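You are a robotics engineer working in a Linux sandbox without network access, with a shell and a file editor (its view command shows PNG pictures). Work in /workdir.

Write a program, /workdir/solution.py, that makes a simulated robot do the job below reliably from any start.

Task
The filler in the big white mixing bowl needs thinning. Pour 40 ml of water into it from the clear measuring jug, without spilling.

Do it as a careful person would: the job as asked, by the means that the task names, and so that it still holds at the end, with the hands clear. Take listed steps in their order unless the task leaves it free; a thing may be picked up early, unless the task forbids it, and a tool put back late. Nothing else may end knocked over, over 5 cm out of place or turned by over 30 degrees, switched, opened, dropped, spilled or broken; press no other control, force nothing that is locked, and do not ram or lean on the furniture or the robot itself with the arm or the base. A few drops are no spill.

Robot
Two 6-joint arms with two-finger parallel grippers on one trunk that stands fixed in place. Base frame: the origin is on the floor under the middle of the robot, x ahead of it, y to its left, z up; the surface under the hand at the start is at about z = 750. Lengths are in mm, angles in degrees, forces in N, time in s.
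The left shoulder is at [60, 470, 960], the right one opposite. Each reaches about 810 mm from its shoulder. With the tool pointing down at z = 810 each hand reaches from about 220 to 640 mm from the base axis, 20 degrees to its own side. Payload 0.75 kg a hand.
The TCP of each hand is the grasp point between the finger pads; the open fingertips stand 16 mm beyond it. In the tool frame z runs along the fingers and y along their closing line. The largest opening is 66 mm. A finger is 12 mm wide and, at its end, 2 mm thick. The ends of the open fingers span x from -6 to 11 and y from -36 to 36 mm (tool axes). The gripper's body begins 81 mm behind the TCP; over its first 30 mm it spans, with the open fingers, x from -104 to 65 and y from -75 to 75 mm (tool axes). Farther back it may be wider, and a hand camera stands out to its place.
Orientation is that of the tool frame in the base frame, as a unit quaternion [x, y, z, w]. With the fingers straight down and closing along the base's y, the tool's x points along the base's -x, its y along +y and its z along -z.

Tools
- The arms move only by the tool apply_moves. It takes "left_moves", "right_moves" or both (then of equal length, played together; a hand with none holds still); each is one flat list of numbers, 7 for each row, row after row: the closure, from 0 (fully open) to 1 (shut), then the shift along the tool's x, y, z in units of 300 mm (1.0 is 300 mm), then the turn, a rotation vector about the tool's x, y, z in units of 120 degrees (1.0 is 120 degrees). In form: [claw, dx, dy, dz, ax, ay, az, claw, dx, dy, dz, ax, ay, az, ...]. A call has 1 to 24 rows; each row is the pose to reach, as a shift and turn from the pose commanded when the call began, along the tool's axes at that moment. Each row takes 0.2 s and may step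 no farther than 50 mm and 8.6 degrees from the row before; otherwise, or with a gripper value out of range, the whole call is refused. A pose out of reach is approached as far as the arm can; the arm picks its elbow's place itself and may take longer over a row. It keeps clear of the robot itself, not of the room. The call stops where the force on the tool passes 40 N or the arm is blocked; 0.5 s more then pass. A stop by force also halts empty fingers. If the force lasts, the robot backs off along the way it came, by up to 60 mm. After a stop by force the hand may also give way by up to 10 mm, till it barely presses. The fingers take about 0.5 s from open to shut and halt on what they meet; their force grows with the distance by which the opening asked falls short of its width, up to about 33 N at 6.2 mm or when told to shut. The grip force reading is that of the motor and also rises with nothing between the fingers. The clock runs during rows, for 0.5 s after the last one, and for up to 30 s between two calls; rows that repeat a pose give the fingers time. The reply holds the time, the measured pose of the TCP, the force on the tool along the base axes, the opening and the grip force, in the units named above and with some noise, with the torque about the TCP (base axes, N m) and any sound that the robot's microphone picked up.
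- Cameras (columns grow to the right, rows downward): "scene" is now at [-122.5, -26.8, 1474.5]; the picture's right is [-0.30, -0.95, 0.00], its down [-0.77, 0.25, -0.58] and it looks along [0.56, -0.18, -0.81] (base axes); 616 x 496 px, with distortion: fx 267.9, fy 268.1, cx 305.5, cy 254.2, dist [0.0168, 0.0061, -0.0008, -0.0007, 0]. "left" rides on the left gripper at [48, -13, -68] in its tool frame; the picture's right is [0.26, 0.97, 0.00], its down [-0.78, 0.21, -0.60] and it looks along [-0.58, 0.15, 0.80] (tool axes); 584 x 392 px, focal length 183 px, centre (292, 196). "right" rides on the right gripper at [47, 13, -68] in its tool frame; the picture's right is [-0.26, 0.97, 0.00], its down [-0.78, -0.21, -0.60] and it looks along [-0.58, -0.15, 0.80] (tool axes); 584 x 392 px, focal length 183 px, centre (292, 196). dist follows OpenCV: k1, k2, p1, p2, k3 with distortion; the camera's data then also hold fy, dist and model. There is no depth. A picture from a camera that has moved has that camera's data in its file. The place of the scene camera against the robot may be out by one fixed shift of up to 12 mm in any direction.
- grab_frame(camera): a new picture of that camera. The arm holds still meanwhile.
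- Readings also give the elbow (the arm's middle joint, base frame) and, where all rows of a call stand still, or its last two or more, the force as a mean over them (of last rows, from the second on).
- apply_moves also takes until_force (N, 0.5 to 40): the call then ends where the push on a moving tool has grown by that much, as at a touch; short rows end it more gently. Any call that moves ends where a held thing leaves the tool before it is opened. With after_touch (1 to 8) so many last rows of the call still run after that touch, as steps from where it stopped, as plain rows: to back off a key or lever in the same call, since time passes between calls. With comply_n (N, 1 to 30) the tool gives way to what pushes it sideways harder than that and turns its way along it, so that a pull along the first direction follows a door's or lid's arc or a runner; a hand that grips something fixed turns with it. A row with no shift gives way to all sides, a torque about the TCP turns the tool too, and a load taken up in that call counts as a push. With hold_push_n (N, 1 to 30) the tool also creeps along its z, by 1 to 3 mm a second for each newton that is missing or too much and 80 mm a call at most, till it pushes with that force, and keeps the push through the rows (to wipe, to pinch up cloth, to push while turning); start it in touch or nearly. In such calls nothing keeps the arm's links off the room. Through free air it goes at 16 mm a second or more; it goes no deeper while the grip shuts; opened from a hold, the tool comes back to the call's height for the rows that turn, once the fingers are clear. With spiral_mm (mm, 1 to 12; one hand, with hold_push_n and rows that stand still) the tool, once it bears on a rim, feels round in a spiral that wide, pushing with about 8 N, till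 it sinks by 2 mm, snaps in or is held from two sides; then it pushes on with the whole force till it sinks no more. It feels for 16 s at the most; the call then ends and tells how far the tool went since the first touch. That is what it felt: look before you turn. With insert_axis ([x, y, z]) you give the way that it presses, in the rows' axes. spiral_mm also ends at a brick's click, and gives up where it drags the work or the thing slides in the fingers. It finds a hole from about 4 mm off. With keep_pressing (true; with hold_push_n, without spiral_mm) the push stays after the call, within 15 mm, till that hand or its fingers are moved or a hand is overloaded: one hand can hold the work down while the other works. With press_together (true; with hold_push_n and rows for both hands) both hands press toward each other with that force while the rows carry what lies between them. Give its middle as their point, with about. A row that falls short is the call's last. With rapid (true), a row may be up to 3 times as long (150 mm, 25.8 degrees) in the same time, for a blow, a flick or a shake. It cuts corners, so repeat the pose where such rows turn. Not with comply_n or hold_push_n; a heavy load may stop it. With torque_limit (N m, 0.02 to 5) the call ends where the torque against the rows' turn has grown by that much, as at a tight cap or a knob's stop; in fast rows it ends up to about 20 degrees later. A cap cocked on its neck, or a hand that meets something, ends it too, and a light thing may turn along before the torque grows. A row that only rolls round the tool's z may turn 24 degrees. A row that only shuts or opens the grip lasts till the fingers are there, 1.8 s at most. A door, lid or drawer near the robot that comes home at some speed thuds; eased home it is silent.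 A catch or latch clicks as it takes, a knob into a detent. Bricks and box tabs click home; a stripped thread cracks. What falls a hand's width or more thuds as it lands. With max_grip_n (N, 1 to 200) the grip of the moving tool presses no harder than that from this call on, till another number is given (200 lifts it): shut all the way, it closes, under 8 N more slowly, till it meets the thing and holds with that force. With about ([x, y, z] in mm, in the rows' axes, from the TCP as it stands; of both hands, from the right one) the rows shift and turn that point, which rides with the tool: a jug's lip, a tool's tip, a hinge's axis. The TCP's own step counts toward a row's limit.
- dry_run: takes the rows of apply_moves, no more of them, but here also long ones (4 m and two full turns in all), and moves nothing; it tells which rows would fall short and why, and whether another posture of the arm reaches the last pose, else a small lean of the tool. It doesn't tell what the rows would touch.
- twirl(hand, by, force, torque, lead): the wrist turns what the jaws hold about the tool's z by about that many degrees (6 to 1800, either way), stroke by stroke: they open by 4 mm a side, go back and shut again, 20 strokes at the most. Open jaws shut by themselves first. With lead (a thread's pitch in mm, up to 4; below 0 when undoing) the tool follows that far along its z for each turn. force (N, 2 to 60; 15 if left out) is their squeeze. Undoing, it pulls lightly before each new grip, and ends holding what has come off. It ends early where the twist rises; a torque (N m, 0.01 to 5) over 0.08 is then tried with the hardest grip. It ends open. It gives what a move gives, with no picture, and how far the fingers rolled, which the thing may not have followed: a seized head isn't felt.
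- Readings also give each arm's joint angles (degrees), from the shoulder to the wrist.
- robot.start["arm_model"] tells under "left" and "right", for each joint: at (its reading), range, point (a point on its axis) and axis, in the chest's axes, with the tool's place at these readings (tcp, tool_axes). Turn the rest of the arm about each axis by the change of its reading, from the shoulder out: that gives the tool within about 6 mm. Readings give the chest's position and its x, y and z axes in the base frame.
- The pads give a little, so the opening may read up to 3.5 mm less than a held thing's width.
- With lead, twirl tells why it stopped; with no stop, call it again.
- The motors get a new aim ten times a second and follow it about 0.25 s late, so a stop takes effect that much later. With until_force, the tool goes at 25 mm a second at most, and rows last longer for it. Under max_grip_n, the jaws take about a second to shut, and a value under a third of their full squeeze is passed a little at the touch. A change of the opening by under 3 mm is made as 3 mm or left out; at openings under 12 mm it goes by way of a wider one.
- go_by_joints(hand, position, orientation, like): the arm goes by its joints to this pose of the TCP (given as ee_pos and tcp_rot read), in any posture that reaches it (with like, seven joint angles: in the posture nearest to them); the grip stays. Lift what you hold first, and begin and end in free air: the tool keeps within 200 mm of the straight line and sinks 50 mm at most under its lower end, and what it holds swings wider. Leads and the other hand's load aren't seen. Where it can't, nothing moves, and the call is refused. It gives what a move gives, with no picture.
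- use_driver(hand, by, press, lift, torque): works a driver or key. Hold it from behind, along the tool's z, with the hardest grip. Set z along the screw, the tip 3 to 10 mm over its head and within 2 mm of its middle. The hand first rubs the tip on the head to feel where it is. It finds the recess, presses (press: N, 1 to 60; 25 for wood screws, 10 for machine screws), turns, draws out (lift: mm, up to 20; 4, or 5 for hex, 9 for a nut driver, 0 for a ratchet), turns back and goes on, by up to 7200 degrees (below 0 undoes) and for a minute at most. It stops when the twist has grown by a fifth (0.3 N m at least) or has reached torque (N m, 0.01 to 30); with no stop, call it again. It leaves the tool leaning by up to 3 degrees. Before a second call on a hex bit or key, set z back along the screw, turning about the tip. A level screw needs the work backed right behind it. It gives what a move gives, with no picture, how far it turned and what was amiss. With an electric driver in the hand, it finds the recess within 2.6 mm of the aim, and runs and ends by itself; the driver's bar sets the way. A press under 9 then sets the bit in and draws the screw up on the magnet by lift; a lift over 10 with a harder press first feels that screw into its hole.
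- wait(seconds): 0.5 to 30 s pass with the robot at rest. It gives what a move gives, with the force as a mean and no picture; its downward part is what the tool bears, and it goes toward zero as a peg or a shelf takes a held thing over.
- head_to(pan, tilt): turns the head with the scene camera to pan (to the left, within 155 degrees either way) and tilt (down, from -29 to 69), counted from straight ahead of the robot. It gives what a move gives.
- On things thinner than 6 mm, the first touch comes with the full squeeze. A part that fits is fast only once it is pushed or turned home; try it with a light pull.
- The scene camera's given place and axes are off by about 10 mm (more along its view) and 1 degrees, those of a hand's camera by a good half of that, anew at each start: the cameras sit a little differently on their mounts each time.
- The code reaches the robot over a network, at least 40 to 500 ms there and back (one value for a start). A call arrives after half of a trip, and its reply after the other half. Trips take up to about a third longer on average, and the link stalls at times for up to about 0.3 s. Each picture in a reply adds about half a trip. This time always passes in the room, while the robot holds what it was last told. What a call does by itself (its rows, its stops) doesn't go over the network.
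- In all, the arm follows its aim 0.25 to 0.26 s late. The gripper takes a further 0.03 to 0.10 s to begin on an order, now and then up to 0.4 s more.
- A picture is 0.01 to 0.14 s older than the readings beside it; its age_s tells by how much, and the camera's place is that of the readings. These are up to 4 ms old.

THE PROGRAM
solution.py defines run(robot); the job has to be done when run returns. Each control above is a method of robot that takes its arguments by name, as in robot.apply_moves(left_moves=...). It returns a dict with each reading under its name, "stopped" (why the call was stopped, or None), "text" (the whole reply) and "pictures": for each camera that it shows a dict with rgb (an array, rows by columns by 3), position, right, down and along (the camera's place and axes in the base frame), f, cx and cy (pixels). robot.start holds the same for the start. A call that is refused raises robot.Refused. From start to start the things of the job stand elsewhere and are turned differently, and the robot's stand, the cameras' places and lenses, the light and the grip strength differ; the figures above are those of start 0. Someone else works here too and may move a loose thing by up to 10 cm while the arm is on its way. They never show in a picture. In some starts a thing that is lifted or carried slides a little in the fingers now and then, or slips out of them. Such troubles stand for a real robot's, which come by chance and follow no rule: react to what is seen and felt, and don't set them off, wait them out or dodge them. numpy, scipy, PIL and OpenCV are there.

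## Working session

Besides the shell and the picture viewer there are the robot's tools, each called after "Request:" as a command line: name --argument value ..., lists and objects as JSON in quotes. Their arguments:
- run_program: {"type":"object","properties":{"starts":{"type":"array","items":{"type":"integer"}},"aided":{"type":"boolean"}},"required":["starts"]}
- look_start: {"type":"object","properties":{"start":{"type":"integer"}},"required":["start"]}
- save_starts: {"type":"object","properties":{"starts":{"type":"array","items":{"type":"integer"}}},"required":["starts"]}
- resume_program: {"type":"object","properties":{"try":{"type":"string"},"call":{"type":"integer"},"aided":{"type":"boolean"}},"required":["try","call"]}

Start 0 reads:
time: 0.0
left_ee_pos: [278.2, 83.0, 1091.2]
left_tcp_rot: [0.001, 1.0, 0.005, -0.003]
left_wrist_force: [0.7, 0.6, -0.2]
left_torque: [0.05, 0.0, -0.02]
left_gripper_width: 66.0
left_grasp_force: 0.0
left_joint angles: [60.6, 19.0, 0.0, 58.2, 0.0, 103.5, 60.5]
left_elbow: [136.1, 335.9, 1224.2]
right_ee_pos: [421.5, -302.0, 1034.4]
right_tcp_rot: [-0.001, 1.0, -0.003, -0.004]
right_wrist_force: [-0.2, 0.6, -1.1]
right_torque: [0.02, 0.05, -0.05]
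right_gripper_width: 66.0
right_grasp_force: 0.1
right_joint angles: [25.0, 8.0, 0.0, 84.8, -0.1, 87.7, 24.9]
right_elbow: [150.9, -427.0, 1249.1]
chest position: [-0.0, 0.1, 960.1]
chest axes: [[1.0, 0.0, 0.0], [0.0, 1.0, 0.0], [0.0, 0.0, 1.0]]
head pan, tilt: [-17.6, 54.3]
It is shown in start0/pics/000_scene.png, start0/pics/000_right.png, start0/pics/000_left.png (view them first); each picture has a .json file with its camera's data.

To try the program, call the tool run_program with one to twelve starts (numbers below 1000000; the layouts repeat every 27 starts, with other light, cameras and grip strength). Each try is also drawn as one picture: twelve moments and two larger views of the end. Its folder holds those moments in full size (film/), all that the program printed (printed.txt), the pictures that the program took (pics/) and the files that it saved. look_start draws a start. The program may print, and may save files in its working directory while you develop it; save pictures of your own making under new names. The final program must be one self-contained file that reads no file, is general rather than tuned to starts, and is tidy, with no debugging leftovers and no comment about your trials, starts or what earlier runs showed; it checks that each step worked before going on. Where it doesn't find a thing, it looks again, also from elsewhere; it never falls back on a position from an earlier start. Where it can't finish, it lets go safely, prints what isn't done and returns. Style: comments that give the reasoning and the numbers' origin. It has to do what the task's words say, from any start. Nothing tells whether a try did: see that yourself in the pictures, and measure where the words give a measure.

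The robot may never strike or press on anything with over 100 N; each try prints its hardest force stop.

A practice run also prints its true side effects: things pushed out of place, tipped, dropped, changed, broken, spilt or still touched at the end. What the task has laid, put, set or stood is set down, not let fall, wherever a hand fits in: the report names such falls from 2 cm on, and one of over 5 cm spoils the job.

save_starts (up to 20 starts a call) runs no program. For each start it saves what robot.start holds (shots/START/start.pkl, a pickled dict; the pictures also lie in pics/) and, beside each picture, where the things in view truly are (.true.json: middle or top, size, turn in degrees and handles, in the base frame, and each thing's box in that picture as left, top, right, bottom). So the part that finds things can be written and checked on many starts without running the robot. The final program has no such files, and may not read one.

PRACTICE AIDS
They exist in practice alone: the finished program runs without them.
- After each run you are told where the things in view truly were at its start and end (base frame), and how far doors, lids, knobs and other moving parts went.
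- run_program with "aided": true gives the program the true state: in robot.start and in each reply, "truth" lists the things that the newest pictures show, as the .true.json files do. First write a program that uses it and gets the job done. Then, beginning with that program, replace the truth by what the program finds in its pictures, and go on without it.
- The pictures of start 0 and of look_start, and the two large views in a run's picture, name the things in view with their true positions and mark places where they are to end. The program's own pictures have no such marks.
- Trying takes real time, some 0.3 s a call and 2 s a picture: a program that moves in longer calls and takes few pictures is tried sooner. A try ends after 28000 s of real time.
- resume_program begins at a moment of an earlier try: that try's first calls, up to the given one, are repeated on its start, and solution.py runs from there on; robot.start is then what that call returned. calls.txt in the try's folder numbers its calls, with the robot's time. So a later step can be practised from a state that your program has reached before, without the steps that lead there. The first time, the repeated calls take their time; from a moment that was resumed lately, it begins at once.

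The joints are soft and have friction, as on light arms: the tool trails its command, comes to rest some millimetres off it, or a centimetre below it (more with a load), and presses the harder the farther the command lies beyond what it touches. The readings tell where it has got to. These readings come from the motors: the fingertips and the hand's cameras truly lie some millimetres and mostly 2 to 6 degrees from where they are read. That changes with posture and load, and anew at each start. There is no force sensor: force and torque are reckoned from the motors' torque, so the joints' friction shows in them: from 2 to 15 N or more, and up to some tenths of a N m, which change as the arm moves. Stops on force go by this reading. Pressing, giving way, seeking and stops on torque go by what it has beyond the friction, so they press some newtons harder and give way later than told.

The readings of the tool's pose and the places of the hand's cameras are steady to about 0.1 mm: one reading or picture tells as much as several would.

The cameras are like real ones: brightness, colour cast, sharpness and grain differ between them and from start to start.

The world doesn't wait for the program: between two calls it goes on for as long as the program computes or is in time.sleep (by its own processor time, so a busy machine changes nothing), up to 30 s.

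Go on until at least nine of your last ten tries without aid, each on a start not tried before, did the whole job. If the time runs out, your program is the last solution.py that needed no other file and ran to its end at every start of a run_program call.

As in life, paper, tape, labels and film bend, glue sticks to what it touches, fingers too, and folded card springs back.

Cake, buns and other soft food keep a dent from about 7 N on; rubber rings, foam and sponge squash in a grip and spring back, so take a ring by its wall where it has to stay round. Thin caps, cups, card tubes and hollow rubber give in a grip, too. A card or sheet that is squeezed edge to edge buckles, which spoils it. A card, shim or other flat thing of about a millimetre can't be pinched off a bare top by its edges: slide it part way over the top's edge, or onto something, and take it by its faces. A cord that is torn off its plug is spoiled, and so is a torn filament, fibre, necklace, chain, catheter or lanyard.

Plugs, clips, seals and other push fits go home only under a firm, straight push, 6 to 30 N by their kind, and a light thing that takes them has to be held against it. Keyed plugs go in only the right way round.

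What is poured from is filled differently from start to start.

```bash
cd /workdir; ls -laR . | head -50; for f in start0/pics/*.json; do echo $f; cat $f; echo; done; nproc; free -g; python3 -c "import cv2, scipy, numpy; print(cv2.__version__, scipy.__version__, numpy.__version__)"; python3 --version
```

```text
.:
total 16
drwxr-xr-x  4 agent agent 4096 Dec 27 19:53 .
drwxr-xr-x 22 root  root  4096 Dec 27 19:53 ..
drwxr-xr-x  2 agent agent 4096 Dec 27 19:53 pics
drwxr-xr-x  3 agent agent 4096 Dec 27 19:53 start0

./pics:
total 8
drwxr-xr-x 2 agent agent 4096 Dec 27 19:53 .
drwxr-xr-x 4 agent agent 4096 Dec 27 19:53 ..

./start0:
total 12
drwxr-xr-x 3 agent agent 4096 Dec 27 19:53 .
drwxr-xr-x 4 agent agent 4096 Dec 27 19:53 ..
drwxr-xr-x 2 agent agent 4096 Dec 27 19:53 pics

./start0/pics:
total 1096
drwxr-xr-x 2 agent agent   4096 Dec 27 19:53 .
drwxr-xr-x 3 agent agent   4096 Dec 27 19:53 ..
-rw-r--r-- 1 agent agent    194 Jan  1  1970 000_left.json
-rw-r--r-- 1 agent agent 311445 Jan  1  1970 000_left.png
-rw-r--r-- 1 agent agent    198 Jan  1  1970 000_right.json
-rw-r--r-- 1 agent agent 320054 Jan  1  1970 000_right.png
-rw-r--r-- 1 agent agent    276 Jan  1  1970 000_scene.json
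-rw-r--r-- 1 agent agent 460965 Jan  1  1970 000_scene.png
start0/pics/000_left.json
{"position": [231.0, 69.2, 1158.4], "right": [-0.2546, 0.967, 0.0087], "down": [0.7776, 0.1995, 0.5963], "along": [0.5748, 0.1586, -0.8028], "f": 183.4, "cx": 292.0, "cy": 196.0, "age_s": 0.027}
start0/pics/000_right.json
{"position": [374.5, -288.8, 1102.9], "right": [0.2542, 0.9671, -0.0073], "down": [0.7796, -0.2005, 0.5934], "along": [0.5724, -0.1565, -0.805], "f": 183.4, "cx": 292.0, "cy": 196.0, "age_s": 0.037}
start0/pics/000_scene.json
{"position": [-122.5, -26.8, 1474.5], "right": [-0.3022, -0.9532, 0.0], "down": [-0.774, 0.2454, -0.5837], "along": [0.5564, -0.1764, -0.8119], "f": 267.9, "cx": 305.5, "cy": 254.2, "fy": 268.1, "dist": [0.0168, 0.0061, -0.0008, -0.0007, 0], "model": "radial", "age_s": 0.031}
2
               total        used        free      shared  buff/cache   available
Mem:               3           0           3           0           0           3
Swap:              0           0           0
4.12.0 1.16.1 2.3.5
Python 3.13.15
```

View /workdir/start0/pics/000_scene.png

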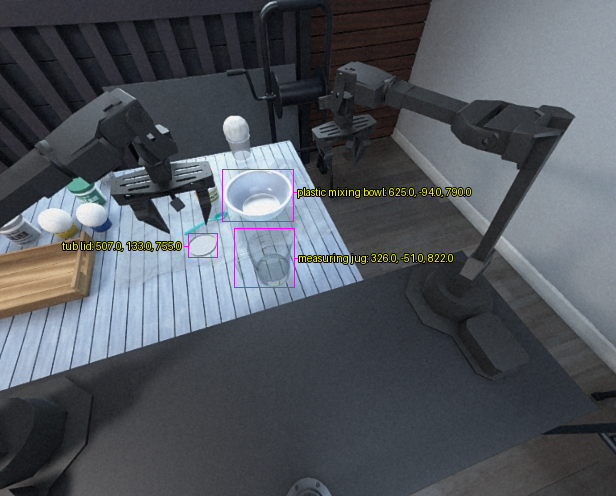

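View /workdir/start0/pics/000_right.png

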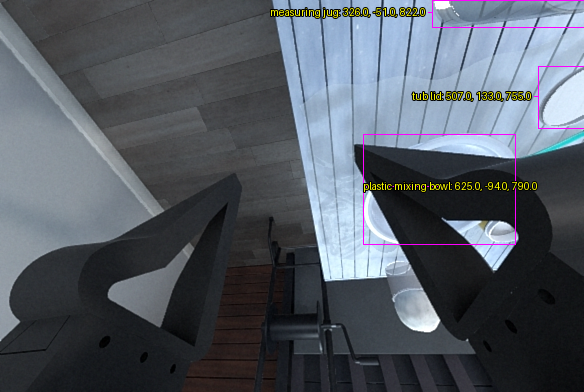

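View /workdir/start0/pics/000_left.png

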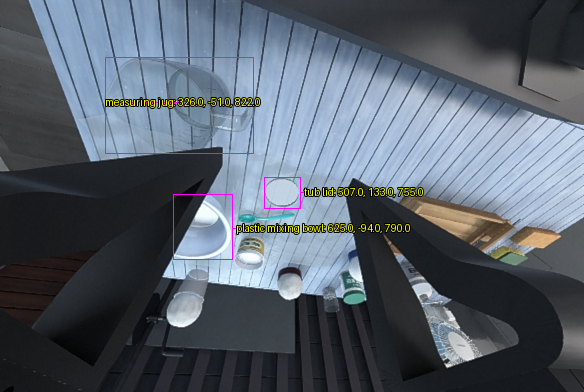

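Request:
save_starts --starts '[0,1,2,3,4,5,6,7,8,9,10,11,12,13,14,15,16,17,18,19]'

```text
shots/0: start.pkl, pics/000_scene.true.json, pics/000_right.true.json, pics/000_left.true.json
shots/1: start.pkl, pics/000_scene.true.json, pics/000_right.true.json, pics/000_left.true.json
shots/2: start.pkl, pics/000_scene.true.json, pics/000_right.true.json, pics/000_left.true.json
shots/3: start.pkl, pics/000_scene.true.json, pics/000_right.true.json, pics/000_left.true.json
shots/4: start.pkl, pics/000_scene.true.json, pics/000_right.true.json, pics/000_left.true.json
shots/5: start.pkl, pics/000_scene.true.json, pics/000_right.true.json, pics/000_left.true.json
shots/6: start.pkl, pics/000_scene.true.json, pics/000_right.true.json, pics/000_left.true.json
shots/7: start.pkl, pics/000_scene.true.json, pics/000_right.true.json, pics/000_left.true.json
shots/8: start.pkl, pics/000_scene.true.json, pics/000_right.true.json, pics/000_left.true.json
shots/9: start.pkl, pics/000_scene.true.json, pics/000_right.true.json, pics/000_left.true.json
shots/10: start.pkl, pics/000_scene.true.json, pics/000_right.true.json, pics/000_left.true.json
shots/11: start.pkl, pics/000_scene.true.json, pics/000_right.true.json, pics/000_left.true.json
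shots/12: start.pkl, pics/000_scene.true.json, pics/000_right.true.json, pics/000_left.true.json
shots/13: start.pkl, pics/000_scene.true.json, pics/000_right.true.json, pics/000_left.true.json
shots/14: start.pkl, pics/000_scene.true.json, pics/000_right.true.json, pics/000_left.true.json
shots/15: start.pkl, pics/000_scene.true.json, pics/000_right.true.json, pics/000_left.true.json
shots/16: start.pkl, pics/000_scene.true.json, pics/000_right.true.json, pics/000_left.true.json
shots/17: start.pkl, pics/000_scene.true.json, pics/000_right.true.json, pics/000_left.true.json
shots/18: start.pkl, pics/000_scene.true.json, pics/000_right.true.json, pics/000_left.true.json
shots/19: start.pkl, pics/000_scene.true.json, pics/000_right.true.json, pics/000_left.true.json
```

```bash
cd /workdir; ls -R shots/0; cat shots/0/pics/*.true.json; python3 -c "
import pickle
d=pickle.load(open('shots/0/start.pkl','rb'))
for k,v in d.items():
    if k=='pictures':
        for c,p in v.items(): print(c,{a:(b if a!='rgb' else b.shape) for a,b in p.items()})
    else: print(k,':',v)
"
```

```text
shots/0:
pics
start.pkl

shots/0/pics:
000_left.json
000_left.png
000_left.true.json
000_right.json
000_right.png
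000_right.true.json
000_scene.json
000_scene.png
000_scene.true.json
{"time_s": 0.0, "things": [{"name": "measuring jug", "centre": [326.0, -51.0, 822.0], "size": [173.0, 120.0, 145.0], "yaw": 95.0, "tilt": 0, "foot_top_z": [750.0, 895.0], "handles": [[319.0, 29.0, 830.0]], "box": [105, 57, 253, 153]}, {"name": "plastic mixing bowl", "centre": [625.0, -94.0, 790.0], "size": [247.0, 247.0, 81.0], "yaw": -90.0, "tilt": 0, "foot_top_z": [750.0, 831.0], "box": [173, 194, 232, 259]}, {"name": "tub lid", "centre": [507.0, 133.0, 755.0], "size": [94.0, 94.0, 10.0], "yaw": -90.0, "tilt": 180, "foot_top_z": [750.0, 760.0], "box": [264, 177, 300, 208]}]}{"time_s": 0.0, "things": [{"name": "measuring jug", "centre": [326.0, -51.0, 822.0], "size": [173.0, 120.0, 145.0], "yaw": 95.0, "tilt": 0, "foot_top_z": [750.0, 895.0], "handles": [[319.0, 29.0, 830.0]], "box": [432, 0, 584, 27]}, {"name": "plastic mixing bowl", "centre": [625.0, -94.0, 790.0], "size": [247.0, 247.0, 81.0], "yaw": -90.0, "tilt": 0, "foot_top_z": [750.0, 831.0], "box": [363, 134, 515, 244]}, {"name": "tub lid", "centre": [507.0, 133.0, 755.0], "size": [94.0, 94.0, 10.0], "yaw": -90.0, "tilt": 180, "foot_top_z": [750.0, 760.0], "box": [538, 66, 584, 128]}]}{"time_s": 0.0, "things": [{"name": "measuring jug", "centre": [326.0, -51.0, 822.0], "size": [173.0, 120.0, 145.0], "yaw": 95.0, "tilt": 0, "foot_top_z": [750.0, 895.0], "handles": [[319.0, 29.0, 830.0]], "box": [234, 228, 294, 287]}, {"name": "plastic mixing bowl", "centre": [625.0, -94.0, 790.0], "size": [247.0, 247.0, 81.0], "yaw": -90.0, "tilt": 0, "foot_top_z": [750.0, 831.0], "box": [222, 169, 293, 221]}, {"name": "tub lid", "centre": [507.0, 133.0, 755.0], "size": [94.0, 94.0, 10.0], "yaw": -90.0, "tilt": 180, "foot_top_z": [750.0, 760.0], "box": [188, 233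, 217, 257]}]}stopped : None
text : time: 0.0
left_ee_pos: [278.2, 83.0, 1091.2]
left_tcp_rot: [0.001, 1.0, 0.005, -0.003]
left_wrist_force: [0.7, 0.6, -0.2]
left_torque: [0.05, 0.0, -0.02]
left_gripper_width: 66.0
left_grasp_force: 0.0
left_joint angles: [60.6, 19.0, 0.0, 58.2, 0.0, 103.5, 60.5]
left_elbow: [136.1, 335.9, 1224.2]
right_ee_pos: [421.5, -302.0, 1034.4]
right_tcp_rot: [-0.001, 1.0, -0.003, -0.004]
right_wrist_force: [-0.2, 0.6, -1.1]
right_torque: [0.02, 0.05, -0.05]
right_gripper_width: 66.0
right_grasp_force: 0.1
right_joint angles: [25.0, 8.0, 0.0, 84.8, -0.1, 87.7, 24.9]
right_elbow: [150.9, -427.0, 1249.1]
chest position: [-0.0, 0.1, 960.1]
chest axes: [[1.0, 0.0, 0.0], [0.0, 1.0, 0.0], [0.0, 0.0, 1.0]]
head pan, tilt: [-17.6, 54.3]
time : 0.0
left_ee_pos : [278.2, 83.0, 1091.2]
left_tcp_rot : [0.001, 1.0, 0.005, -0.003]
left_wrist_force : [0.7, 0.6, -0.2]
left_torque : [0.05, 0.0, -0.02]
left_gripper_width : 66.0
left_grasp_force : 0.0
left_joint angles : [60.6, 19.0, 0.0, 58.2, 0.0, 103.5, 60.5]
left_elbow : [136.1, 335.9, 1224.2]
right_ee_pos : [421.5, -302.0, 1034.4]
right_tcp_rot : [-0.001, 1.0, -0.003, -0.004]
right_wrist_force : [-0.2, 0.6, -1.1]
right_torque : [0.02, 0.05, -0.05]
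right_gripper_width : 66.0
right_grasp_force : 0.1
right_joint angles : [25.0, 8.0, 0.0, 84.8, -0.1, 87.7, 24.9]
right_elbow : [150.9, -427.0, 1249.1]
chest position : [-0.0, 0.1, 960.1]
chest axes : [[1.0, 0.0, 0.0], [0.0, 1.0, 0.0], [0.0, 0.0, 1.0]]
head pan, tilt : [-17.6, 54.3]
scene {'position': array([-122.5,  -26.8, 1474.5]), 'right': array([-0.3022, -0.9532,  0.    ]), 'down': array([-0.774 ,  0.2454, -0.5837]), 'along': array([ 0.5564, -0.1764, -0.8119]), 'f': 267.9, 'cx': 305.5, 'cy': 254.2, 'fy': 268.1, 'dist': array([ 0.0168,  0.0061, -0.0008, -0.0007,  0.    ]), 'model': 'radial', 'age_s': 0.031, 'rgb': (496, 616, 3)}
right {'position': array([ 374.5, -288.8, 1102.9]), 'right': array([ 0.2542,  0.9671, -0.0073]), 'down': array([ 0.7796, -0.2005,  0.5934]), 'along': array([ 0.5724, -0.1565, -0.805 ]), 'f': 183.4, 'cx': 292.0, 'cy': 196.0, 'age_s': 0.037, 'rgb': (392, 584, 3)}
left {'position': array([ 231. ,   69.2, 1158.4]), 'right': array([-0.2546,  0.967 ,  0.0087]), 'down': array([0.7776, 0.1995, 0.5963]), 'along': array([ 0.5748,  0.1586, -0.8028]), 'f': 183.4, 'cx': 292.0, 'cy': 196.0, 'age_s': 0.027, 'rgb': (392, 584, 3)}
arm_model : {'left': {'at': [60.59, 19.01, 0.0, 58.17, -0.02, 103.45, 60.46], 'range': [[-175.0, 175.0], [-104.0, 70.0], [0.0, 0.0], [2.0, 178.0], [-175.0, 175.0], [-105.0, 126.0], [-175.0, 175.0]], 'point': [[60.0, 470.0, -48.0], [60.0, 470.0, 0.0], [60.0, 470.0, 0.0], [135.6, 335.8, 264.2], [231.4, 165.9, 308.6], [279.3, 81.0, 330.8], [278.7, 82.0, 226.1]], 'axis': [[0.0, 0.0, -1.0], [0.8711, 0.491, 0.0], [0.0, 0.0, 0.0], [0.8711, 0.491, 0.0], [-0.4788, 0.8494, -0.2219], [0.8711, 0.4911, 0.0003], [0.0052, -0.0098, 0.9999]], 'slides': [False, False, False, False, False, False, False], 'tcp': [278.3, 82.9, 131.1], 'tool_axes': [[-1.0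, 0.0015, 0.0044], [0.0015, 1.0, 0.0098], [-0.0044, 0.0098, -0.9999]]}, 'right': {'at': [25.0, 8.02, 0.0, 84.79, -0.06, 87.73, 24.86], 'range': [[-175.0, 175.0], [-104.0, 70.0], [0.0, 0.0], [2.0, 178.0], [-175.0, 175.0], [-105.0, 126.0], [-175.0, 175.0]], 'point': [[60.0, -470.0, -48.1], [60.0, -470.0, 0.0], [60.0, -470.0, 0.0], [151.4, -427.4, 288.8], [332.4, -343.0, 279.0], [422.9, -300.8, 274.1], [422.1, -301.3, 169.4]], 'axis': [[0.0, 0.0, 1.0], [-0.4226, 0.9063, 0.0], [0.0, 0.0, 0.0], [-0.4226, 0.9063, 0.0], [0.9052, 0.4221, -0.0489], [-0.4226, 0.9063, -0.0011], [-0.008, -0.0049, -1.0]], 'slides': [False, False, False, False, False, False, False], 'tcp': [421.4, -301.8, 74.4], 'tool_axes': [[-1.0, -0.0017, 0.0072], [-0.0017, 1.0, -0.0049], [-0.0072, -0.0049, -1.0]]}}
```

Request:
save_starts --starts '[20,21,22,23,24,25,26]'

```text
shots/20: start.pkl, pics/000_scene.true.json, pics/000_right.true.json, pics/000_left.true.json
shots/21: start.pkl, pics/000_scene.true.json, pics/000_right.true.json, pics/000_left.true.json
shots/22: start.pkl, pics/000_scene.true.json, pics/000_right.true.json, pics/000_left.true.json
shots/23: start.pkl, pics/000_scene.true.json, pics/000_right.true.json, pics/000_left.true.json
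shots/24: start.pkl, pics/000_scene.true.json, pics/000_right.true.json, pics/000_left.true.json
shots/25: start.pkl, pics/000_scene.true.json, pics/000_right.true.json, pics/000_left.true.json
shots/26: start.pkl, pics/000_scene.true.json, pics/000_right.true.json, pics/000_left.true.json
```

```bash
cd /workdir; mkdir -p dev; cat > dev/summ.py <<'E'
import pickle, json, numpy as np, cv2
ims=[]
for s in range(27):
    d=pickle.load(open(f'shots/{s}/start.pkl','rb'))
    th={}
    for c in ('scene','left','right'):
        for t in json.load(open(f'shots/{s}/pics/000_{c}.true.json'))['things']:
            th[t['name']]=t
    print(s, 'L',d['left_ee_pos'],'R',d['right_ee_pos'], d['head pan, tilt'], d['chest position'], d['pictures']['scene']['position'], d['pictures']['scene']['f'], d['pictures']['scene']['rgb'].shape, d['pictures']['left']['f'])
    for n,t in th.items(): print('    ',n,t['centre'],t['size'],t['yaw'],t['foot_top_z'],t.get('handles'))
    im=cv2.cvtColor(d['pictures']['scene']['rgb'],cv2.COLOR_RGB2BGR).copy()
    im=cv2.resize(im,(616,496))
    cv2.putText(im,str(s),(5,25),0,0.9,(0,255,255),2)
    ims.append(im)
for k in range(3):
    g=np.vstack([np.hstack(ims[k*9+r*3:k*9+r*3+3]) for r in range(3)])
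    cv2.imwrite(f'dev/grid{k}.png',g)
E
python3 dev/summ.py
```

```text
0 L [278.2, 83.0, 1091.2] R [421.5, -302.0, 1034.4] [-17.6, 54.3] [-0.0, 0.1, 960.1] [-122.5  -26.8 1474.5] 267.9 (496, 616, 3) 183.4
     measuring jug [326.0, -51.0, 822.0] [173.0, 120.0, 145.0] 95.0 [750.0, 895.0] [[319.0, 29.0, 830.0]]
     plastic mixing bowl [625.0, -94.0, 790.0] [247.0, 247.0, 81.0] -90.0 [750.0, 831.0] None
     tub lid [507.0, 133.0, 755.0] [94.0, 94.0, 10.0] -90.0 [750.0, 760.0] None
1 L [285.1, 52.1, 1071.2] R [286.4, -208.7, 1152.0] [-13.6, 51.2] [-0.1, -0.0, 959.9] [-116.8  -21.8 1479.5] 283.4 (496, 616, 3) 183.4
     measuring jug [310.0, -30.0, 822.0] [173.0, 120.0, 145.0] 109.0 [750.0, 895.0] [[284.0, 46.0, 830.0]]
     plastic mixing bowl [625.0, -144.0, 790.0] [247.0, 247.0, 81.0] -90.0 [750.0, 831.0] None
     tub lid [507.0, 83.0, 755.0] [94.0, 94.0, 10.0] -90.0 [750.0, 760.0] None
     plastic spoon [600.0, 59.0, 758.0] [166.0, 32.0, 17.0] -72.0 [749.0, 767.0] None
2 L [286.4, 48.8, 1089.1] R [314.2, -276.5, 1139.0] [-12.6, 50.8] [-0.1, 0.1, 960.0] [-115.9  -20.4 1480.1] 228.4 (496, 616, 3) 183.4
     measuring jug [311.0, -82.0, 822.0] [173.0, 120.0, 145.0] -75.0 [750.0, 895.0] [[332.0, -160.0, 830.0]]
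     plastic mixing bowl [625.0, -194.0, 790.0] [247.0, 247.0, 81.0] -90.0 [750.0, 831.0] None
     tub lid [507.0, 33.0, 755.0] [94.0, 94.0, 10.0] -90.0 [750.0, 760.0] None
3 L [286.6, 46.0, 1084.2] R [306.4, -177.7, 1072.1] [-3.9, 60.3] [0.0, 0.0, 960.0] [-127.5   -5.4 1465.7] 227.9 (496, 616, 3) 183.4
     measuring jug [322.0, -59.0, 822.0] [173.0, 120.0, 145.0] -70.0 [750.0, 895.0] [[349.0, -134.0, 830.0]]
     plastic mixing bowl [625.0, -144.0, 790.0] [247.0, 247.0, 81.0] -90.0 [750.0, 831.0] None
     tub lid [507.0, 83.0, 755.0] [94.0, 94.0, 10.0] -90.0 [750.0, 760.0] None
4 L [287.6, 38.8, 1063.9] R [392.4, -429.4, 1127.6] [-9.6, 50.8] [0.1, -0.2, 960.1] [-115.   -15.5 1480.1] 255.4 (496, 616, 3) 183.4
     measuring jug [317.0, -160.0, 822.0] [173.0, 120.0, 145.0] 117.0 [750.0, 895.0] [[281.0, -88.0, 830.0]]
     plastic mixing bowl [625.0, -194.0, 790.0] [247.0, 247.0, 81.0] -90.0 [750.0, 831.0] None
     tub lid [507.0, 33.0, 755.0] [94.0, 94.0, 10.0] -90.0 [750.0, 760.0] None
     plastic spoon [600.0, 9.0, 758.0] [166.0, 32.0, 17.0] -72.0 [749.0, 767.0] None
5 L [333.9, 118.0, 1032.7] R [316.2, -160.2, 1033.6] [-3.7, 49.7] [0.1, -0.0, 959.9] [-112.4   -6.  1481.8] 279.3 (496, 616, 3) 183.4
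     measuring jug [327.0, -23.0, 822.0] [173.0, 120.0, 145.0] -76.0 [750.0, 895.0] [[346.0, -101.0, 830.0]]
     plastic mixing bowl [625.0, -94.0, 790.0] [247.0, 247.0, 81.0] -90.0 [750.0, 831.0] None
     tub lid [507.0, 133.0, 755.0] [94.0, 94.0, 10.0] -90.0 [750.0, 760.0] None
     plastic spoon [600.0, 109.0, 758.0] [166.0, 32.0, 17.0] -72.0 [749.0, 767.0] NoneTraceback (most recent call last):
  File "/workdir/dev/summ.py", line 10, in <module>
    for n,t in th.items(): print('    ',n,t['centre'],t['size'],t['yaw'],t['foot_top_z'],t.get('handles'))
                                                      ~^^^^^^^^
KeyError: 'size'
```

```bash
cd /workdir; sed -i "s/print('    ',n,t\['centre'\],t\['size'\],t\['yaw'\],t\['foot_top_z'\],t.get('handles'))/print('    ',{k:v for k,v in t.items() if k!='box'}) if ('lid' not in n and 'spoon' not in n) else 0/" dev/summ.py; python3 dev/summ.py
```

```text
0 L [278.2, 83.0, 1091.2] R [421.5, -302.0, 1034.4] [-17.6, 54.3] [-0.0, 0.1, 960.1] [-122.5  -26.8 1474.5] 267.9 (496, 616, 3) 183.4
     {'name': 'measuring jug', 'centre': [326.0, -51.0, 822.0], 'size': [173.0, 120.0, 145.0], 'yaw': 95.0, 'tilt': 0, 'foot_top_z': [750.0, 895.0], 'handles': [[319.0, 29.0, 830.0]]}
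     {'name': 'plastic mixing bowl', 'centre': [625.0, -94.0, 790.0], 'size': [247.0, 247.0, 81.0], 'yaw': -90.0, 'tilt': 0, 'foot_top_z': [750.0, 831.0]}
1 L [285.1, 52.1, 1071.2] R [286.4, -208.7, 1152.0] [-13.6, 51.2] [-0.1, -0.0, 959.9] [-116.8  -21.8 1479.5] 283.4 (496, 616, 3) 183.4
     {'name': 'measuring jug', 'centre': [310.0, -30.0, 822.0], 'size': [173.0, 120.0, 145.0], 'yaw': 109.0, 'tilt': 0, 'foot_top_z': [750.0, 895.0], 'handles': [[284.0, 46.0, 830.0]]}
     {'name': 'plastic mixing bowl', 'centre': [625.0, -144.0, 790.0], 'size': [247.0, 247.0, 81.0], 'yaw': -90.0, 'tilt': 0, 'foot_top_z': [750.0, 831.0]}
2 L [286.4, 48.8, 1089.1] R [314.2, -276.5, 1139.0] [-12.6, 50.8] [-0.1, 0.1, 960.0] [-115.9  -20.4 1480.1] 228.4 (496, 616, 3) 183.4
     {'name': 'measuring jug', 'centre': [311.0, -82.0, 822.0], 'size': [173.0, 120.0, 145.0], 'yaw': -75.0, 'tilt': 0, 'foot_top_z': [750.0, 895.0], 'handles': [[332.0, -160.0, 830.0]]}
     {'name': 'plastic mixing bowl', 'centre': [625.0, -194.0, 790.0], 'size': [247.0, 247.0, 81.0], 'yaw': -90.0, 'tilt': 0, 'foot_top_z': [750.0, 831.0]}
3 L [286.6, 46.0, 1084.2] R [306.4, -177.7, 1072.1] [-3.9, 60.3] [0.0, 0.0, 960.0] [-127.5   -5.4 1465.7] 227.9 (496, 616, 3) 183.4
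     {'name': 'measuring jug', 'centre': [322.0, -59.0, 822.0], 'size': [173.0, 120.0, 145.0], 'yaw': -70.0, 'tilt': 0, 'foot_top_z': [750.0, 895.0], 'handles': [[349.0, -134.0, 830.0]]}
     {'name': 'plastic mixing bowl', 'centre': [625.0, -144.0, 790.0], 'size': [247.0, 247.0, 81.0], 'yaw': -90.0, 'tilt': 0, 'foot_top_z': [750.0, 831.0]}
4 L [287.6, 38.8, 1063.9] R [392.4, -429.4, 1127.6] [-9.6, 50.8] [0.1, -0.2, 960.1] [-115.   -15.5 1480.1] 255.4 (496, 616, 3) 183.4
     {'name': 'measuring jug', 'centre': [317.0, -160.0, 822.0], 'size': [173.0, 120.0, 145.0], 'yaw': 117.0, 'tilt': 0, 'foot_top_z': [750.0, 895.0], 'handles': [[281.0, -88.0, 830.0]]}
     {'name': 'plastic mixing bowl', 'centre': [625.0, -194.0, 790.0], 'size': [247.0, 247.0, 81.0], 'yaw': -90.0, 'tilt': 0, 'foot_top_z': [750.0, 831.0]}
5 L [333.9, 118.0, 1032.7] R [316.2, -160.2, 1033.6] [-3.7, 49.7] [0.1, -0.0, 959.9] [-112.4   -6.  1481.8] 279.3 (496, 616, 3) 183.4
     {'name': 'measuring jug', 'centre': [327.0, -23.0, 822.0], 'size': [173.0, 120.0, 145.0], 'yaw': -76.0, 'tilt': 0, 'foot_top_z': [750.0, 895.0], 'handles': [[346.0, -101.0, 830.0]]}
     {'name': 'plastic mixing bowl', 'centre': [625.0, -94.0, 790.0], 'size': [247.0, 247.0, 81.0], 'yaw': -90.0, 'tilt': 0, 'foot_top_z': [750.0, 831.0]}
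     {'name': 'plastic drop sheet', 'centre': [646.0, 38.0, 752.0], 'corners': [[857.0, -302.0, 751.0], [809.0, 383.0, 757.0], [421.0, 388.0, 764.0], [432.0, -309.0, 756.0]], 'top_z': 769.0, 'own_corners': [[421.0, 388.0, 764.0], [432.0, -309.0, 756.0], [857.0, -302.0, 751.0], [809.0, 383.0, 757.0]], 'lies_open': 1.0}
6 L [290.1, 0.8, 1031.8] R [319.8, -310.9, 1082.5] [-2.3, 47.3] [0.1, 0.0, 959.9] [-109.3   -3.9 1485.9] 294.5 (496, 616, 3) 183.4
     {'name': 'measuring jug', 'centre': [324.0, -166.0, 822.0], 'size': [173.0, 120.0, 145.0], 'yaw': 107.0, 'tilt': 0, 'foot_top_z': [750.0, 895.0], 'handles': [[301.0, -89.0, 830.0]]}
     {'name': 'plastic mixing bowl', 'centre': [625.0, -144.0, 790.0], 'size': [247.0, 247.0, 81.0], 'yaw': -90.0, 'tilt': 0, 'foot_top_z': [750.0, 831.0]}
7 L [264.5, 120.3, 1095.7] R [313.1, -165.6, 1101.0] [11.7, 47.9] [0.1, 0.1, 960.0] [-111.9   19.6 1485. ] 261.4 (496, 616, 3) 183.4
     {'name': 'measuring jug', 'centre': [342.0, 77.0, 822.0], 'size': [173.0, 120.0, 145.0], 'yaw': -96.0, 'tilt': 0, 'foot_top_z': [750.0, 895.0], 'handles': [[334.0, -3.0, 830.0]]}
     {'name': 'plastic mixing bowl', 'centre': [625.0, -94.0, 790.0], 'size': [247.0, 247.0, 81.0], 'yaw': -90.0, 'tilt': 0, 'foot_top_z': [750.0, 831.0]}
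8 L [274.0, 95.3, 1065.3] R [358.6, -214.8, 1034.2] [-9.3, 47.0] [-0.1, -0.0, 960.0] [-110.1  -15.9 1486.5] 267.2 (496, 616, 3) 183.4
     {'name': 'measuring jug', 'centre': [373.0, -9.0, 822.0], 'size': [173.0, 120.0, 145.0], 'yaw': 107.0, 'tilt': 0, 'foot_top_z': [750.0, 895.0], 'handles': [[350.0, 68.0, 830.0]]}
     {'name': 'plastic mixing bowl', 'centre': [675.0, -94.0, 790.0], 'size': [247.0, 247.0, 81.0], 'yaw': -90.0, 'tilt': 0, 'foot_top_z': [750.0, 831.0]}
9 L [345.5, 76.2, 1032.3] R [353.0, -224.3, 1057.3] [5.0, 53.5] [-0.0, -0.1, 959.8] [-117.6    7.8 1475.7] 241.8 (496, 616, 3) 183.4
     {'name': 'measuring jug', 'centre': [322.0, -71.0, 822.0], 'size': [173.0, 120.0, 145.0], 'yaw': -69.0, 'tilt': 0, 'foot_top_z': [750.0, 895.0], 'handles': [[351.0, -146.0, 830.0]]}
     {'name': 'plastic mixing bowl', 'centre': [625.0, -144.0, 790.0], 'size': [247.0, 247.0, 81.0], 'yaw': -90.0, 'tilt': 0, 'foot_top_z': [750.0, 831.0]}
     {'name': 'plastic drop sheet', 'centre': [646.0, -12.0, 752.0], 'corners': [[857.0, -352.0, 751.0], [809.0, 333.0, 757.0], [421.0, 338.0, 764.0], [432.0, -359.0, 756.0]], 'top_z': 769.0, 'own_corners': [[421.0, 338.0, 764.0], [432.0, -359.0, 756.0], [857.0, -352.0, 751.0], [809.0, 333.0, 757.0]], 'lies_open': 1.0}
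10 L [341.0, 96.6, 1032.3] R [276.1, -222.1, 1138.0] [-4.4, 57.0] [-0.0, 0.1, 960.0] [-122.5   -6.5 1470.5] 313.9 (496, 616, 3) 183.4
     {'name': 'measuring jug', 'centre': [310.0, -62.0, 822.0], 'size': [173.0, 120.0, 145.0], 'yaw': 100.0, 'tilt': 0, 'foot_top_z': [750.0, 895.0], 'handles': [[296.0, 18.0, 830.0]]}
     {'name': 'plastic mixing bowl', 'centre': [625.0, -144.0, 790.0], 'size': [247.0, 247.0, 81.0], 'yaw': -90.0, 'tilt': 0, 'foot_top_z': [750.0, 831.0]}
     {'name': 'plastic drop sheet', 'centre': [646.0, -12.0, 752.0], 'corners': [[857.0, -352.0, 751.0], [809.0, 333.0, 757.0], [421.0, 338.0, 764.0], [432.0, -359.0, 756.0]], 'top_z': 769.0, 'own_corners': [[421.0, 338.0, 764.0], [432.0, -359.0, 756.0], [857.0, -352.0, 751.0], [809.0, 333.0, 757.0]], 'lies_open': 1.0}
11 L [331.3, 125.7, 1033.4] R [261.8, -125.2, 1099.4] [-15.2, 47.0] [-0.1, 0.2, 959.9] [-112.2  -25.8 1486.5] 256.7 (496, 616, 3) 183.4
     {'name': 'measuring jug', 'centre': [369.0, 0.0, 822.0], 'size': [173.0, 120.0, 145.0], 'yaw': -176.0, 'tilt': 0, 'foot_top_z': [750.0, 895.0], 'handles': [[289.0, -5.0, 830.0]]}
     {'name': 'plastic mixing bowl', 'centre': [675.0, -94.0, 790.0], 'size': [247.0, 247.0, 81.0], 'yaw': -90.0, 'tilt': 0, 'foot_top_z': [750.0, 831.0]}
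12 L [283.5, 63.3, 1094.5] R [308.0, -173.2, 1103.2] [7.6, 54.6] [-0.0, 0.0, 959.9] [-119.5   11.7 1474.1] 266.6 (496, 616, 3) 183.4
     {'name': 'measuring jug', 'centre': [329.0, -5.0, 822.0], 'size': [173.0, 120.0, 145.0], 'yaw': -94.0, 'tilt': 0, 'foot_top_z': [750.0, 895.0], 'handles': [[324.0, -85.0, 830.0]]}
     {'name': 'plastic mixing bowl', 'centre': [625.0, -94.0, 790.0], 'size': [247.0, 247.0, 81.0], 'yaw': -90.0, 'tilt': 0, 'foot_top_z': [750.0, 831.0]}
13 L [290.0, 17.3, 1056.0] R [285.9, -209.7, 1116.7] [-23.3, 49.0] [-0.0, -0.0, 960.0] [-119.2  -37.9 1483. ] 234.3 (496, 616, 3) 183.4
     {'name': 'measuring jug', 'centre': [365.0, -79.0, 822.0], 'size': [173.0, 120.0, 145.0], 'yaw': -76.0, 'tilt': 0, 'foot_top_z': [750.0, 895.0], 'handles': [[384.0, -157.0, 830.0]]}
     {'name': 'plastic mixing bowl', 'centre': [675.0, -194.0, 790.0], 'size': [247.0, 247.0, 81.0], 'yaw': -90.0, 'tilt': 0, 'foot_top_z': [750.0, 831.0]}
14 L [353.3, 29.2, 1032.1] R [384.8, -340.5, 1089.5] [0.7, 45.7] [-0.1, 0.2, 960.0] [-1.0730e+02  1.2000e+00  1.4887e+03] 290.2 (496, 616, 3) 183.4
     {'name': 'measuring jug', 'centre': [317.0, -80.0, 822.0], 'size': [173.0, 120.0, 145.0], 'yaw': -3.0, 'tilt': 0, 'foot_top_z': [750.0, 895.0], 'handles': [[397.0, -85.0, 830.0]]}
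     {'name': 'plastic mixing bowl', 'centre': [625.0, -194.0, 790.0], 'size': [247.0, 247.0, 81.0], 'yaw': -90.0, 'tilt': 0, 'foot_top_z': [750.0, 831.0]}
     {'name': 'plastic drop sheet', 'centre': [646.0, -62.0, 752.0], 'corners': [[857.0, -402.0, 751.0], [809.0, 283.0, 757.0], [421.0, 288.0, 764.0], [432.0, -409.0, 756.0]], 'top_z': 769.0, 'own_corners': [[421.0, 288.0, 764.0], [432.0, -409.0, 756.0], [857.0, -402.0, 751.0], [809.0, 283.0, 757.0]], 'lies_open': 1.0}
15 L [286.0, 50.9, 1053.5] R [311.0, -279.6, 1154.7] [-4.1, 46.5] [-0.1, -0.0, 960.2] [-108.4   -7.1 1487.3] 238.9 (496, 616, 3) 183.4
     {'name': 'measuring jug', 'centre': [426.0, -131.0, 822.0], 'size': [173.0, 120.0, 145.0], 'yaw': 82.0, 'tilt': 0, 'foot_top_z': [750.0, 895.0], 'handles': [[437.0, -51.0, 830.0]]}
     {'name': 'plastic mixing bowl', 'centre': [725.0, -144.0, 790.0], 'size': [247.0, 247.0, 81.0], 'yaw': -90.0, 'tilt': 0, 'foot_top_z': [750.0, 831.0]}
16 L [353.9, 19.0, 1030.4] R [366.9, -338.2, 1115.5] [0.3, 52.8] [0.2, -0.1, 960.0] [-1.1640e+02  4.0000e-01  1.4768e+03] 260.7 (496, 616, 3) 183.4
     {'name': 'measuring jug', 'centre': [325.0, -115.0, 822.0], 'size': [173.0, 120.0, 145.0], 'yaw': -73.0, 'tilt': 0, 'foot_top_z': [750.0, 895.0], 'handles': [[349.0, -192.0, 830.0]]}
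     {'name': 'plastic mixing bowl', 'centre': [625.0, -194.0, 790.0], 'size': [247.0, 247.0, 81.0], 'yaw': -90.0, 'tilt': 0, 'foot_top_z': [750.0, 831.0]}
     {'name': 'plastic drop sheet', 'centre': [646.0, -62.0, 752.0], 'corners': [[857.0, -402.0, 751.0], [809.0, 283.0, 757.0], [421.0, 288.0, 764.0], [432.0, -409.0, 756.0]], 'top_z': 769.0, 'own_corners': [[421.0, 288.0, 764.0], [432.0, -409.0, 756.0], [857.0, -402.0, 751.0], [809.0, 283.0, 757.0]], 'lies_open': 1.0}
17 L [343.0, 87.3, 1033.0] R [261.3, -126.1, 1107.1] [-10.3, 55.7] [-0.1, -0.0, 960.1] [-121.7  -15.5 1472.4] 256.2 (496, 616, 3) 183.4
     {'name': 'measuring jug', 'centre': [302.0, 12.0, 822.0], 'size': [173.0, 120.0, 145.0], 'yaw': 89.0, 'tilt': 0, 'foot_top_z': [750.0, 895.0], 'handles': [[303.0, 92.0, 830.0]]}
     {'name': 'plastic mixing bowl', 'centre': [625.0, -94.0, 790.0], 'size': [247.0, 247.0, 81.0], 'yaw': -90.0, 'tilt': 0, 'foot_top_z': [750.0, 831.0]}
     {'name': 'plastic drop sheet', 'centre': [646.0, 38.0, 752.0], 'corners': [[857.0, -302.0, 751.0], [809.0, 383.0, 757.0], [421.0, 388.0, 764.0], [432.0, -309.0, 756.0]], 'top_z': 769.0, 'own_corners': [[421.0, 388.0, 764.0], [432.0, -309.0, 756.0], [857.0, -302.0, 751.0], [809.0, 383.0, 757.0]], 'lies_open': 1.0}
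18 L [289.7, 19.8, 1075.6] R [302.7, -184.0, 1090.2] [-6.6, 51.8] [-0.0, -0.2, 960.1] [-115.6  -10.6 1478.4] 248.4 (496, 616, 3) 183.4
     {'name': 'measuring jug', 'centre': [297.0, -91.0, 822.0], 'size': [173.0, 120.0, 145.0], 'yaw': -96.0, 'tilt': 0, 'foot_top_z': [750.0, 895.0], 'handles': [[289.0, -170.0, 830.0]]}
     {'name': 'plastic mixing bowl', 'centre': [625.0, -144.0, 790.0], 'size': [247.0, 247.0, 81.0], 'yaw': -90.0, 'tilt': 0, 'foot_top_z': [750.0, 831.0]}
19 L [288.6, 30.1, 1054.4] R [322.6, -304.3, 1139.0] [-33.4, 53.7] [-0.0, 0.2, 960.0] [-132.3  -49.2 1475.4] 300.0 (496, 616, 3) 183.4
     {'name': 'measuring jug', 'centre': [337.0, -176.0, 822.0], 'size': [173.0, 120.0, 145.0], 'yaw': 93.0, 'tilt': 0, 'foot_top_z': [750.0, 895.0], 'handles': [[332.0, -96.0, 830.0]]}
     {'name': 'plastic mixing bowl', 'centre': [625.0, -194.0, 790.0], 'size': [247.0, 247.0, 81.0], 'yaw': -90.0, 'tilt': 0, 'foot_top_z': [750.0, 831.0]}
20 L [278.5, 80.8, 1066.5] R [337.3, -247.4, 1107.8] [3.5, 47.3] [-0.1, 0.0, 959.9] [-109.4    6.  1485.9] 229.9 (496, 616, 3) 183.4
     {'name': 'measuring jug', 'centre': [339.0, -57.0, 822.0], 'size': [173.0, 120.0, 145.0], 'yaw': -99.0, 'tilt': 0, 'foot_top_z': [750.0, 895.0], 'handles': [[326.0, -137.0, 830.0]]}
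     {'name': 'plastic mixing bowl', 'centre': [625.0, -144.0, 790.0], 'size': [247.0, 247.0, 81.0], 'yaw': -90.0, 'tilt': 0, 'foot_top_z': [750.0, 831.0]}
21 L [322.0, 148.6, 1058.7] R [316.3, -160.2, 1081.5] [-10.4, 40.7] [0.0, -0.1, 960.0] [-103.6  -19.  1497.5] 285.2 (496, 616, 3) 183.4
     {'name': 'measuring jug', 'centre': [451.0, 78.0, 822.0], 'size': [173.0, 120.0, 145.0], 'yaw': 135.0, 'tilt': 0, 'foot_top_z': [750.0, 895.0], 'handles': [[395.0, 134.0, 830.0]]}
     {'name': 'plastic mixing bowl', 'centre': [693.0, -120.0, 790.0], 'size': [247.0, 247.0, 81.0], 'yaw': -135.0, 'tilt': 0, 'foot_top_z': [750.0, 831.0]}
22 L [286.5, 48.1, 1058.1] R [279.9, -217.3, 1130.3] [-12.0, 46.3] [0.1, -0.0, 960.1] [-110.2  -20.6 1487.7] 290.6 (496, 616, 3) 183.4
     {'name': 'measuring jug', 'centre': [392.0, -81.0, 822.0], 'size': [173.0, 120.0, 145.0], 'yaw': 94.0, 'tilt': 0, 'foot_top_z': [750.0, 895.0], 'handles': [[387.0, -1.0, 830.0]]}
     {'name': 'plastic mixing bowl', 'centre': [675.0, -94.0, 790.0], 'size': [247.0, 247.0, 81.0], 'yaw': -90.0, 'tilt': 0, 'foot_top_z': [750.0, 831.0]}
23 L [281.4, 70.2, 1095.8] R [308.4, -175.0, 1111.4] [2.6, 53.2] [-0.0, 0.1, 960.0] [-117.     4.  1476.1] 267.9 (496, 616, 3) 183.4
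     {'name': 'measuring jug', 'centre': [395.0, -144.0, 822.0], 'size': [173.0, 120.0, 145.0], 'yaw': -94.0, 'tilt': 0, 'foot_top_z': [750.0, 895.0], 'handles': [[389.0, -224.0, 830.0]]}
     {'name': 'plastic mixing bowl', 'centre': [675.0, -94.0, 790.0], 'size': [247.0, 247.0, 81.0], 'yaw': -90.0, 'tilt': 0, 'foot_top_z': [750.0, 831.0]}
24 L [289.2, 28.3, 1078.0] R [390.5, -359.1, 1061.8] [-23.2, 43.3] [0.0, -0.1, 960.1] [-112.8  -40.2 1492.9] 261.2 (496, 616, 3) 183.4
     {'name': 'measuring jug', 'centre': [373.0, -95.0, 822.0], 'size': [173.0, 120.0, 145.0], 'yaw': 93.0, 'tilt': 0, 'foot_top_z': [750.0, 895.0], 'handles': [[369.0, -15.0, 830.0]]}
     {'name': 'plastic mixing bowl', 'centre': [675.0, -194.0, 790.0], 'size': [247.0, 247.0, 81.0], 'yaw': -90.0, 'tilt': 0, 'foot_top_z': [750.0, 831.0]}
25 L [289.9, 7.3, 1031.1] R [378.3, -317.1, 1068.4] [-8.9, 42.3] [0.1, -0.2, 960.0] [-104.8  -16.1 1494.6] 276.7 (496, 616, 3) 183.4
     {'name': 'measuring jug', 'centre': [393.0, -158.0, 822.0], 'size': [173.0, 120.0, 145.0], 'yaw': 85.0, 'tilt': 0, 'foot_top_z': [750.0, 895.0], 'handles': [[401.0, -78.0, 830.0]]}
     {'name': 'plastic mixing bowl', 'centre': [675.0, -144.0, 790.0], 'size': [247.0, 247.0, 81.0], 'yaw': -90.0, 'tilt': 0, 'foot_top_z': [750.0, 831.0]}
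26 L [274.1, 95.0, 1061.6] R [321.2, -149.2, 1034.1] [-6.8, 52.5] [-0.1, -0.1, 960.0] [-116.6  -10.8 1477.2] 277.2 (496, 616, 3) 183.4
     {'name': 'measuring jug', 'centre': [304.0, 39.0, 822.0], 'size': [173.0, 120.0, 145.0], 'yaw': -82.0, 'tilt': 0, 'foot_top_z': [750.0, 895.0], 'handles': [[315.0, -40.0, 830.0]]}
     {'name': 'plastic mixing bowl', 'centre': [625.0, -94.0, 790.0], 'size': [247.0, 247.0, 81.0], 'yaw': -90.0, 'tilt': 0, 'foot_top_z': [750.0, 831.0]}
```

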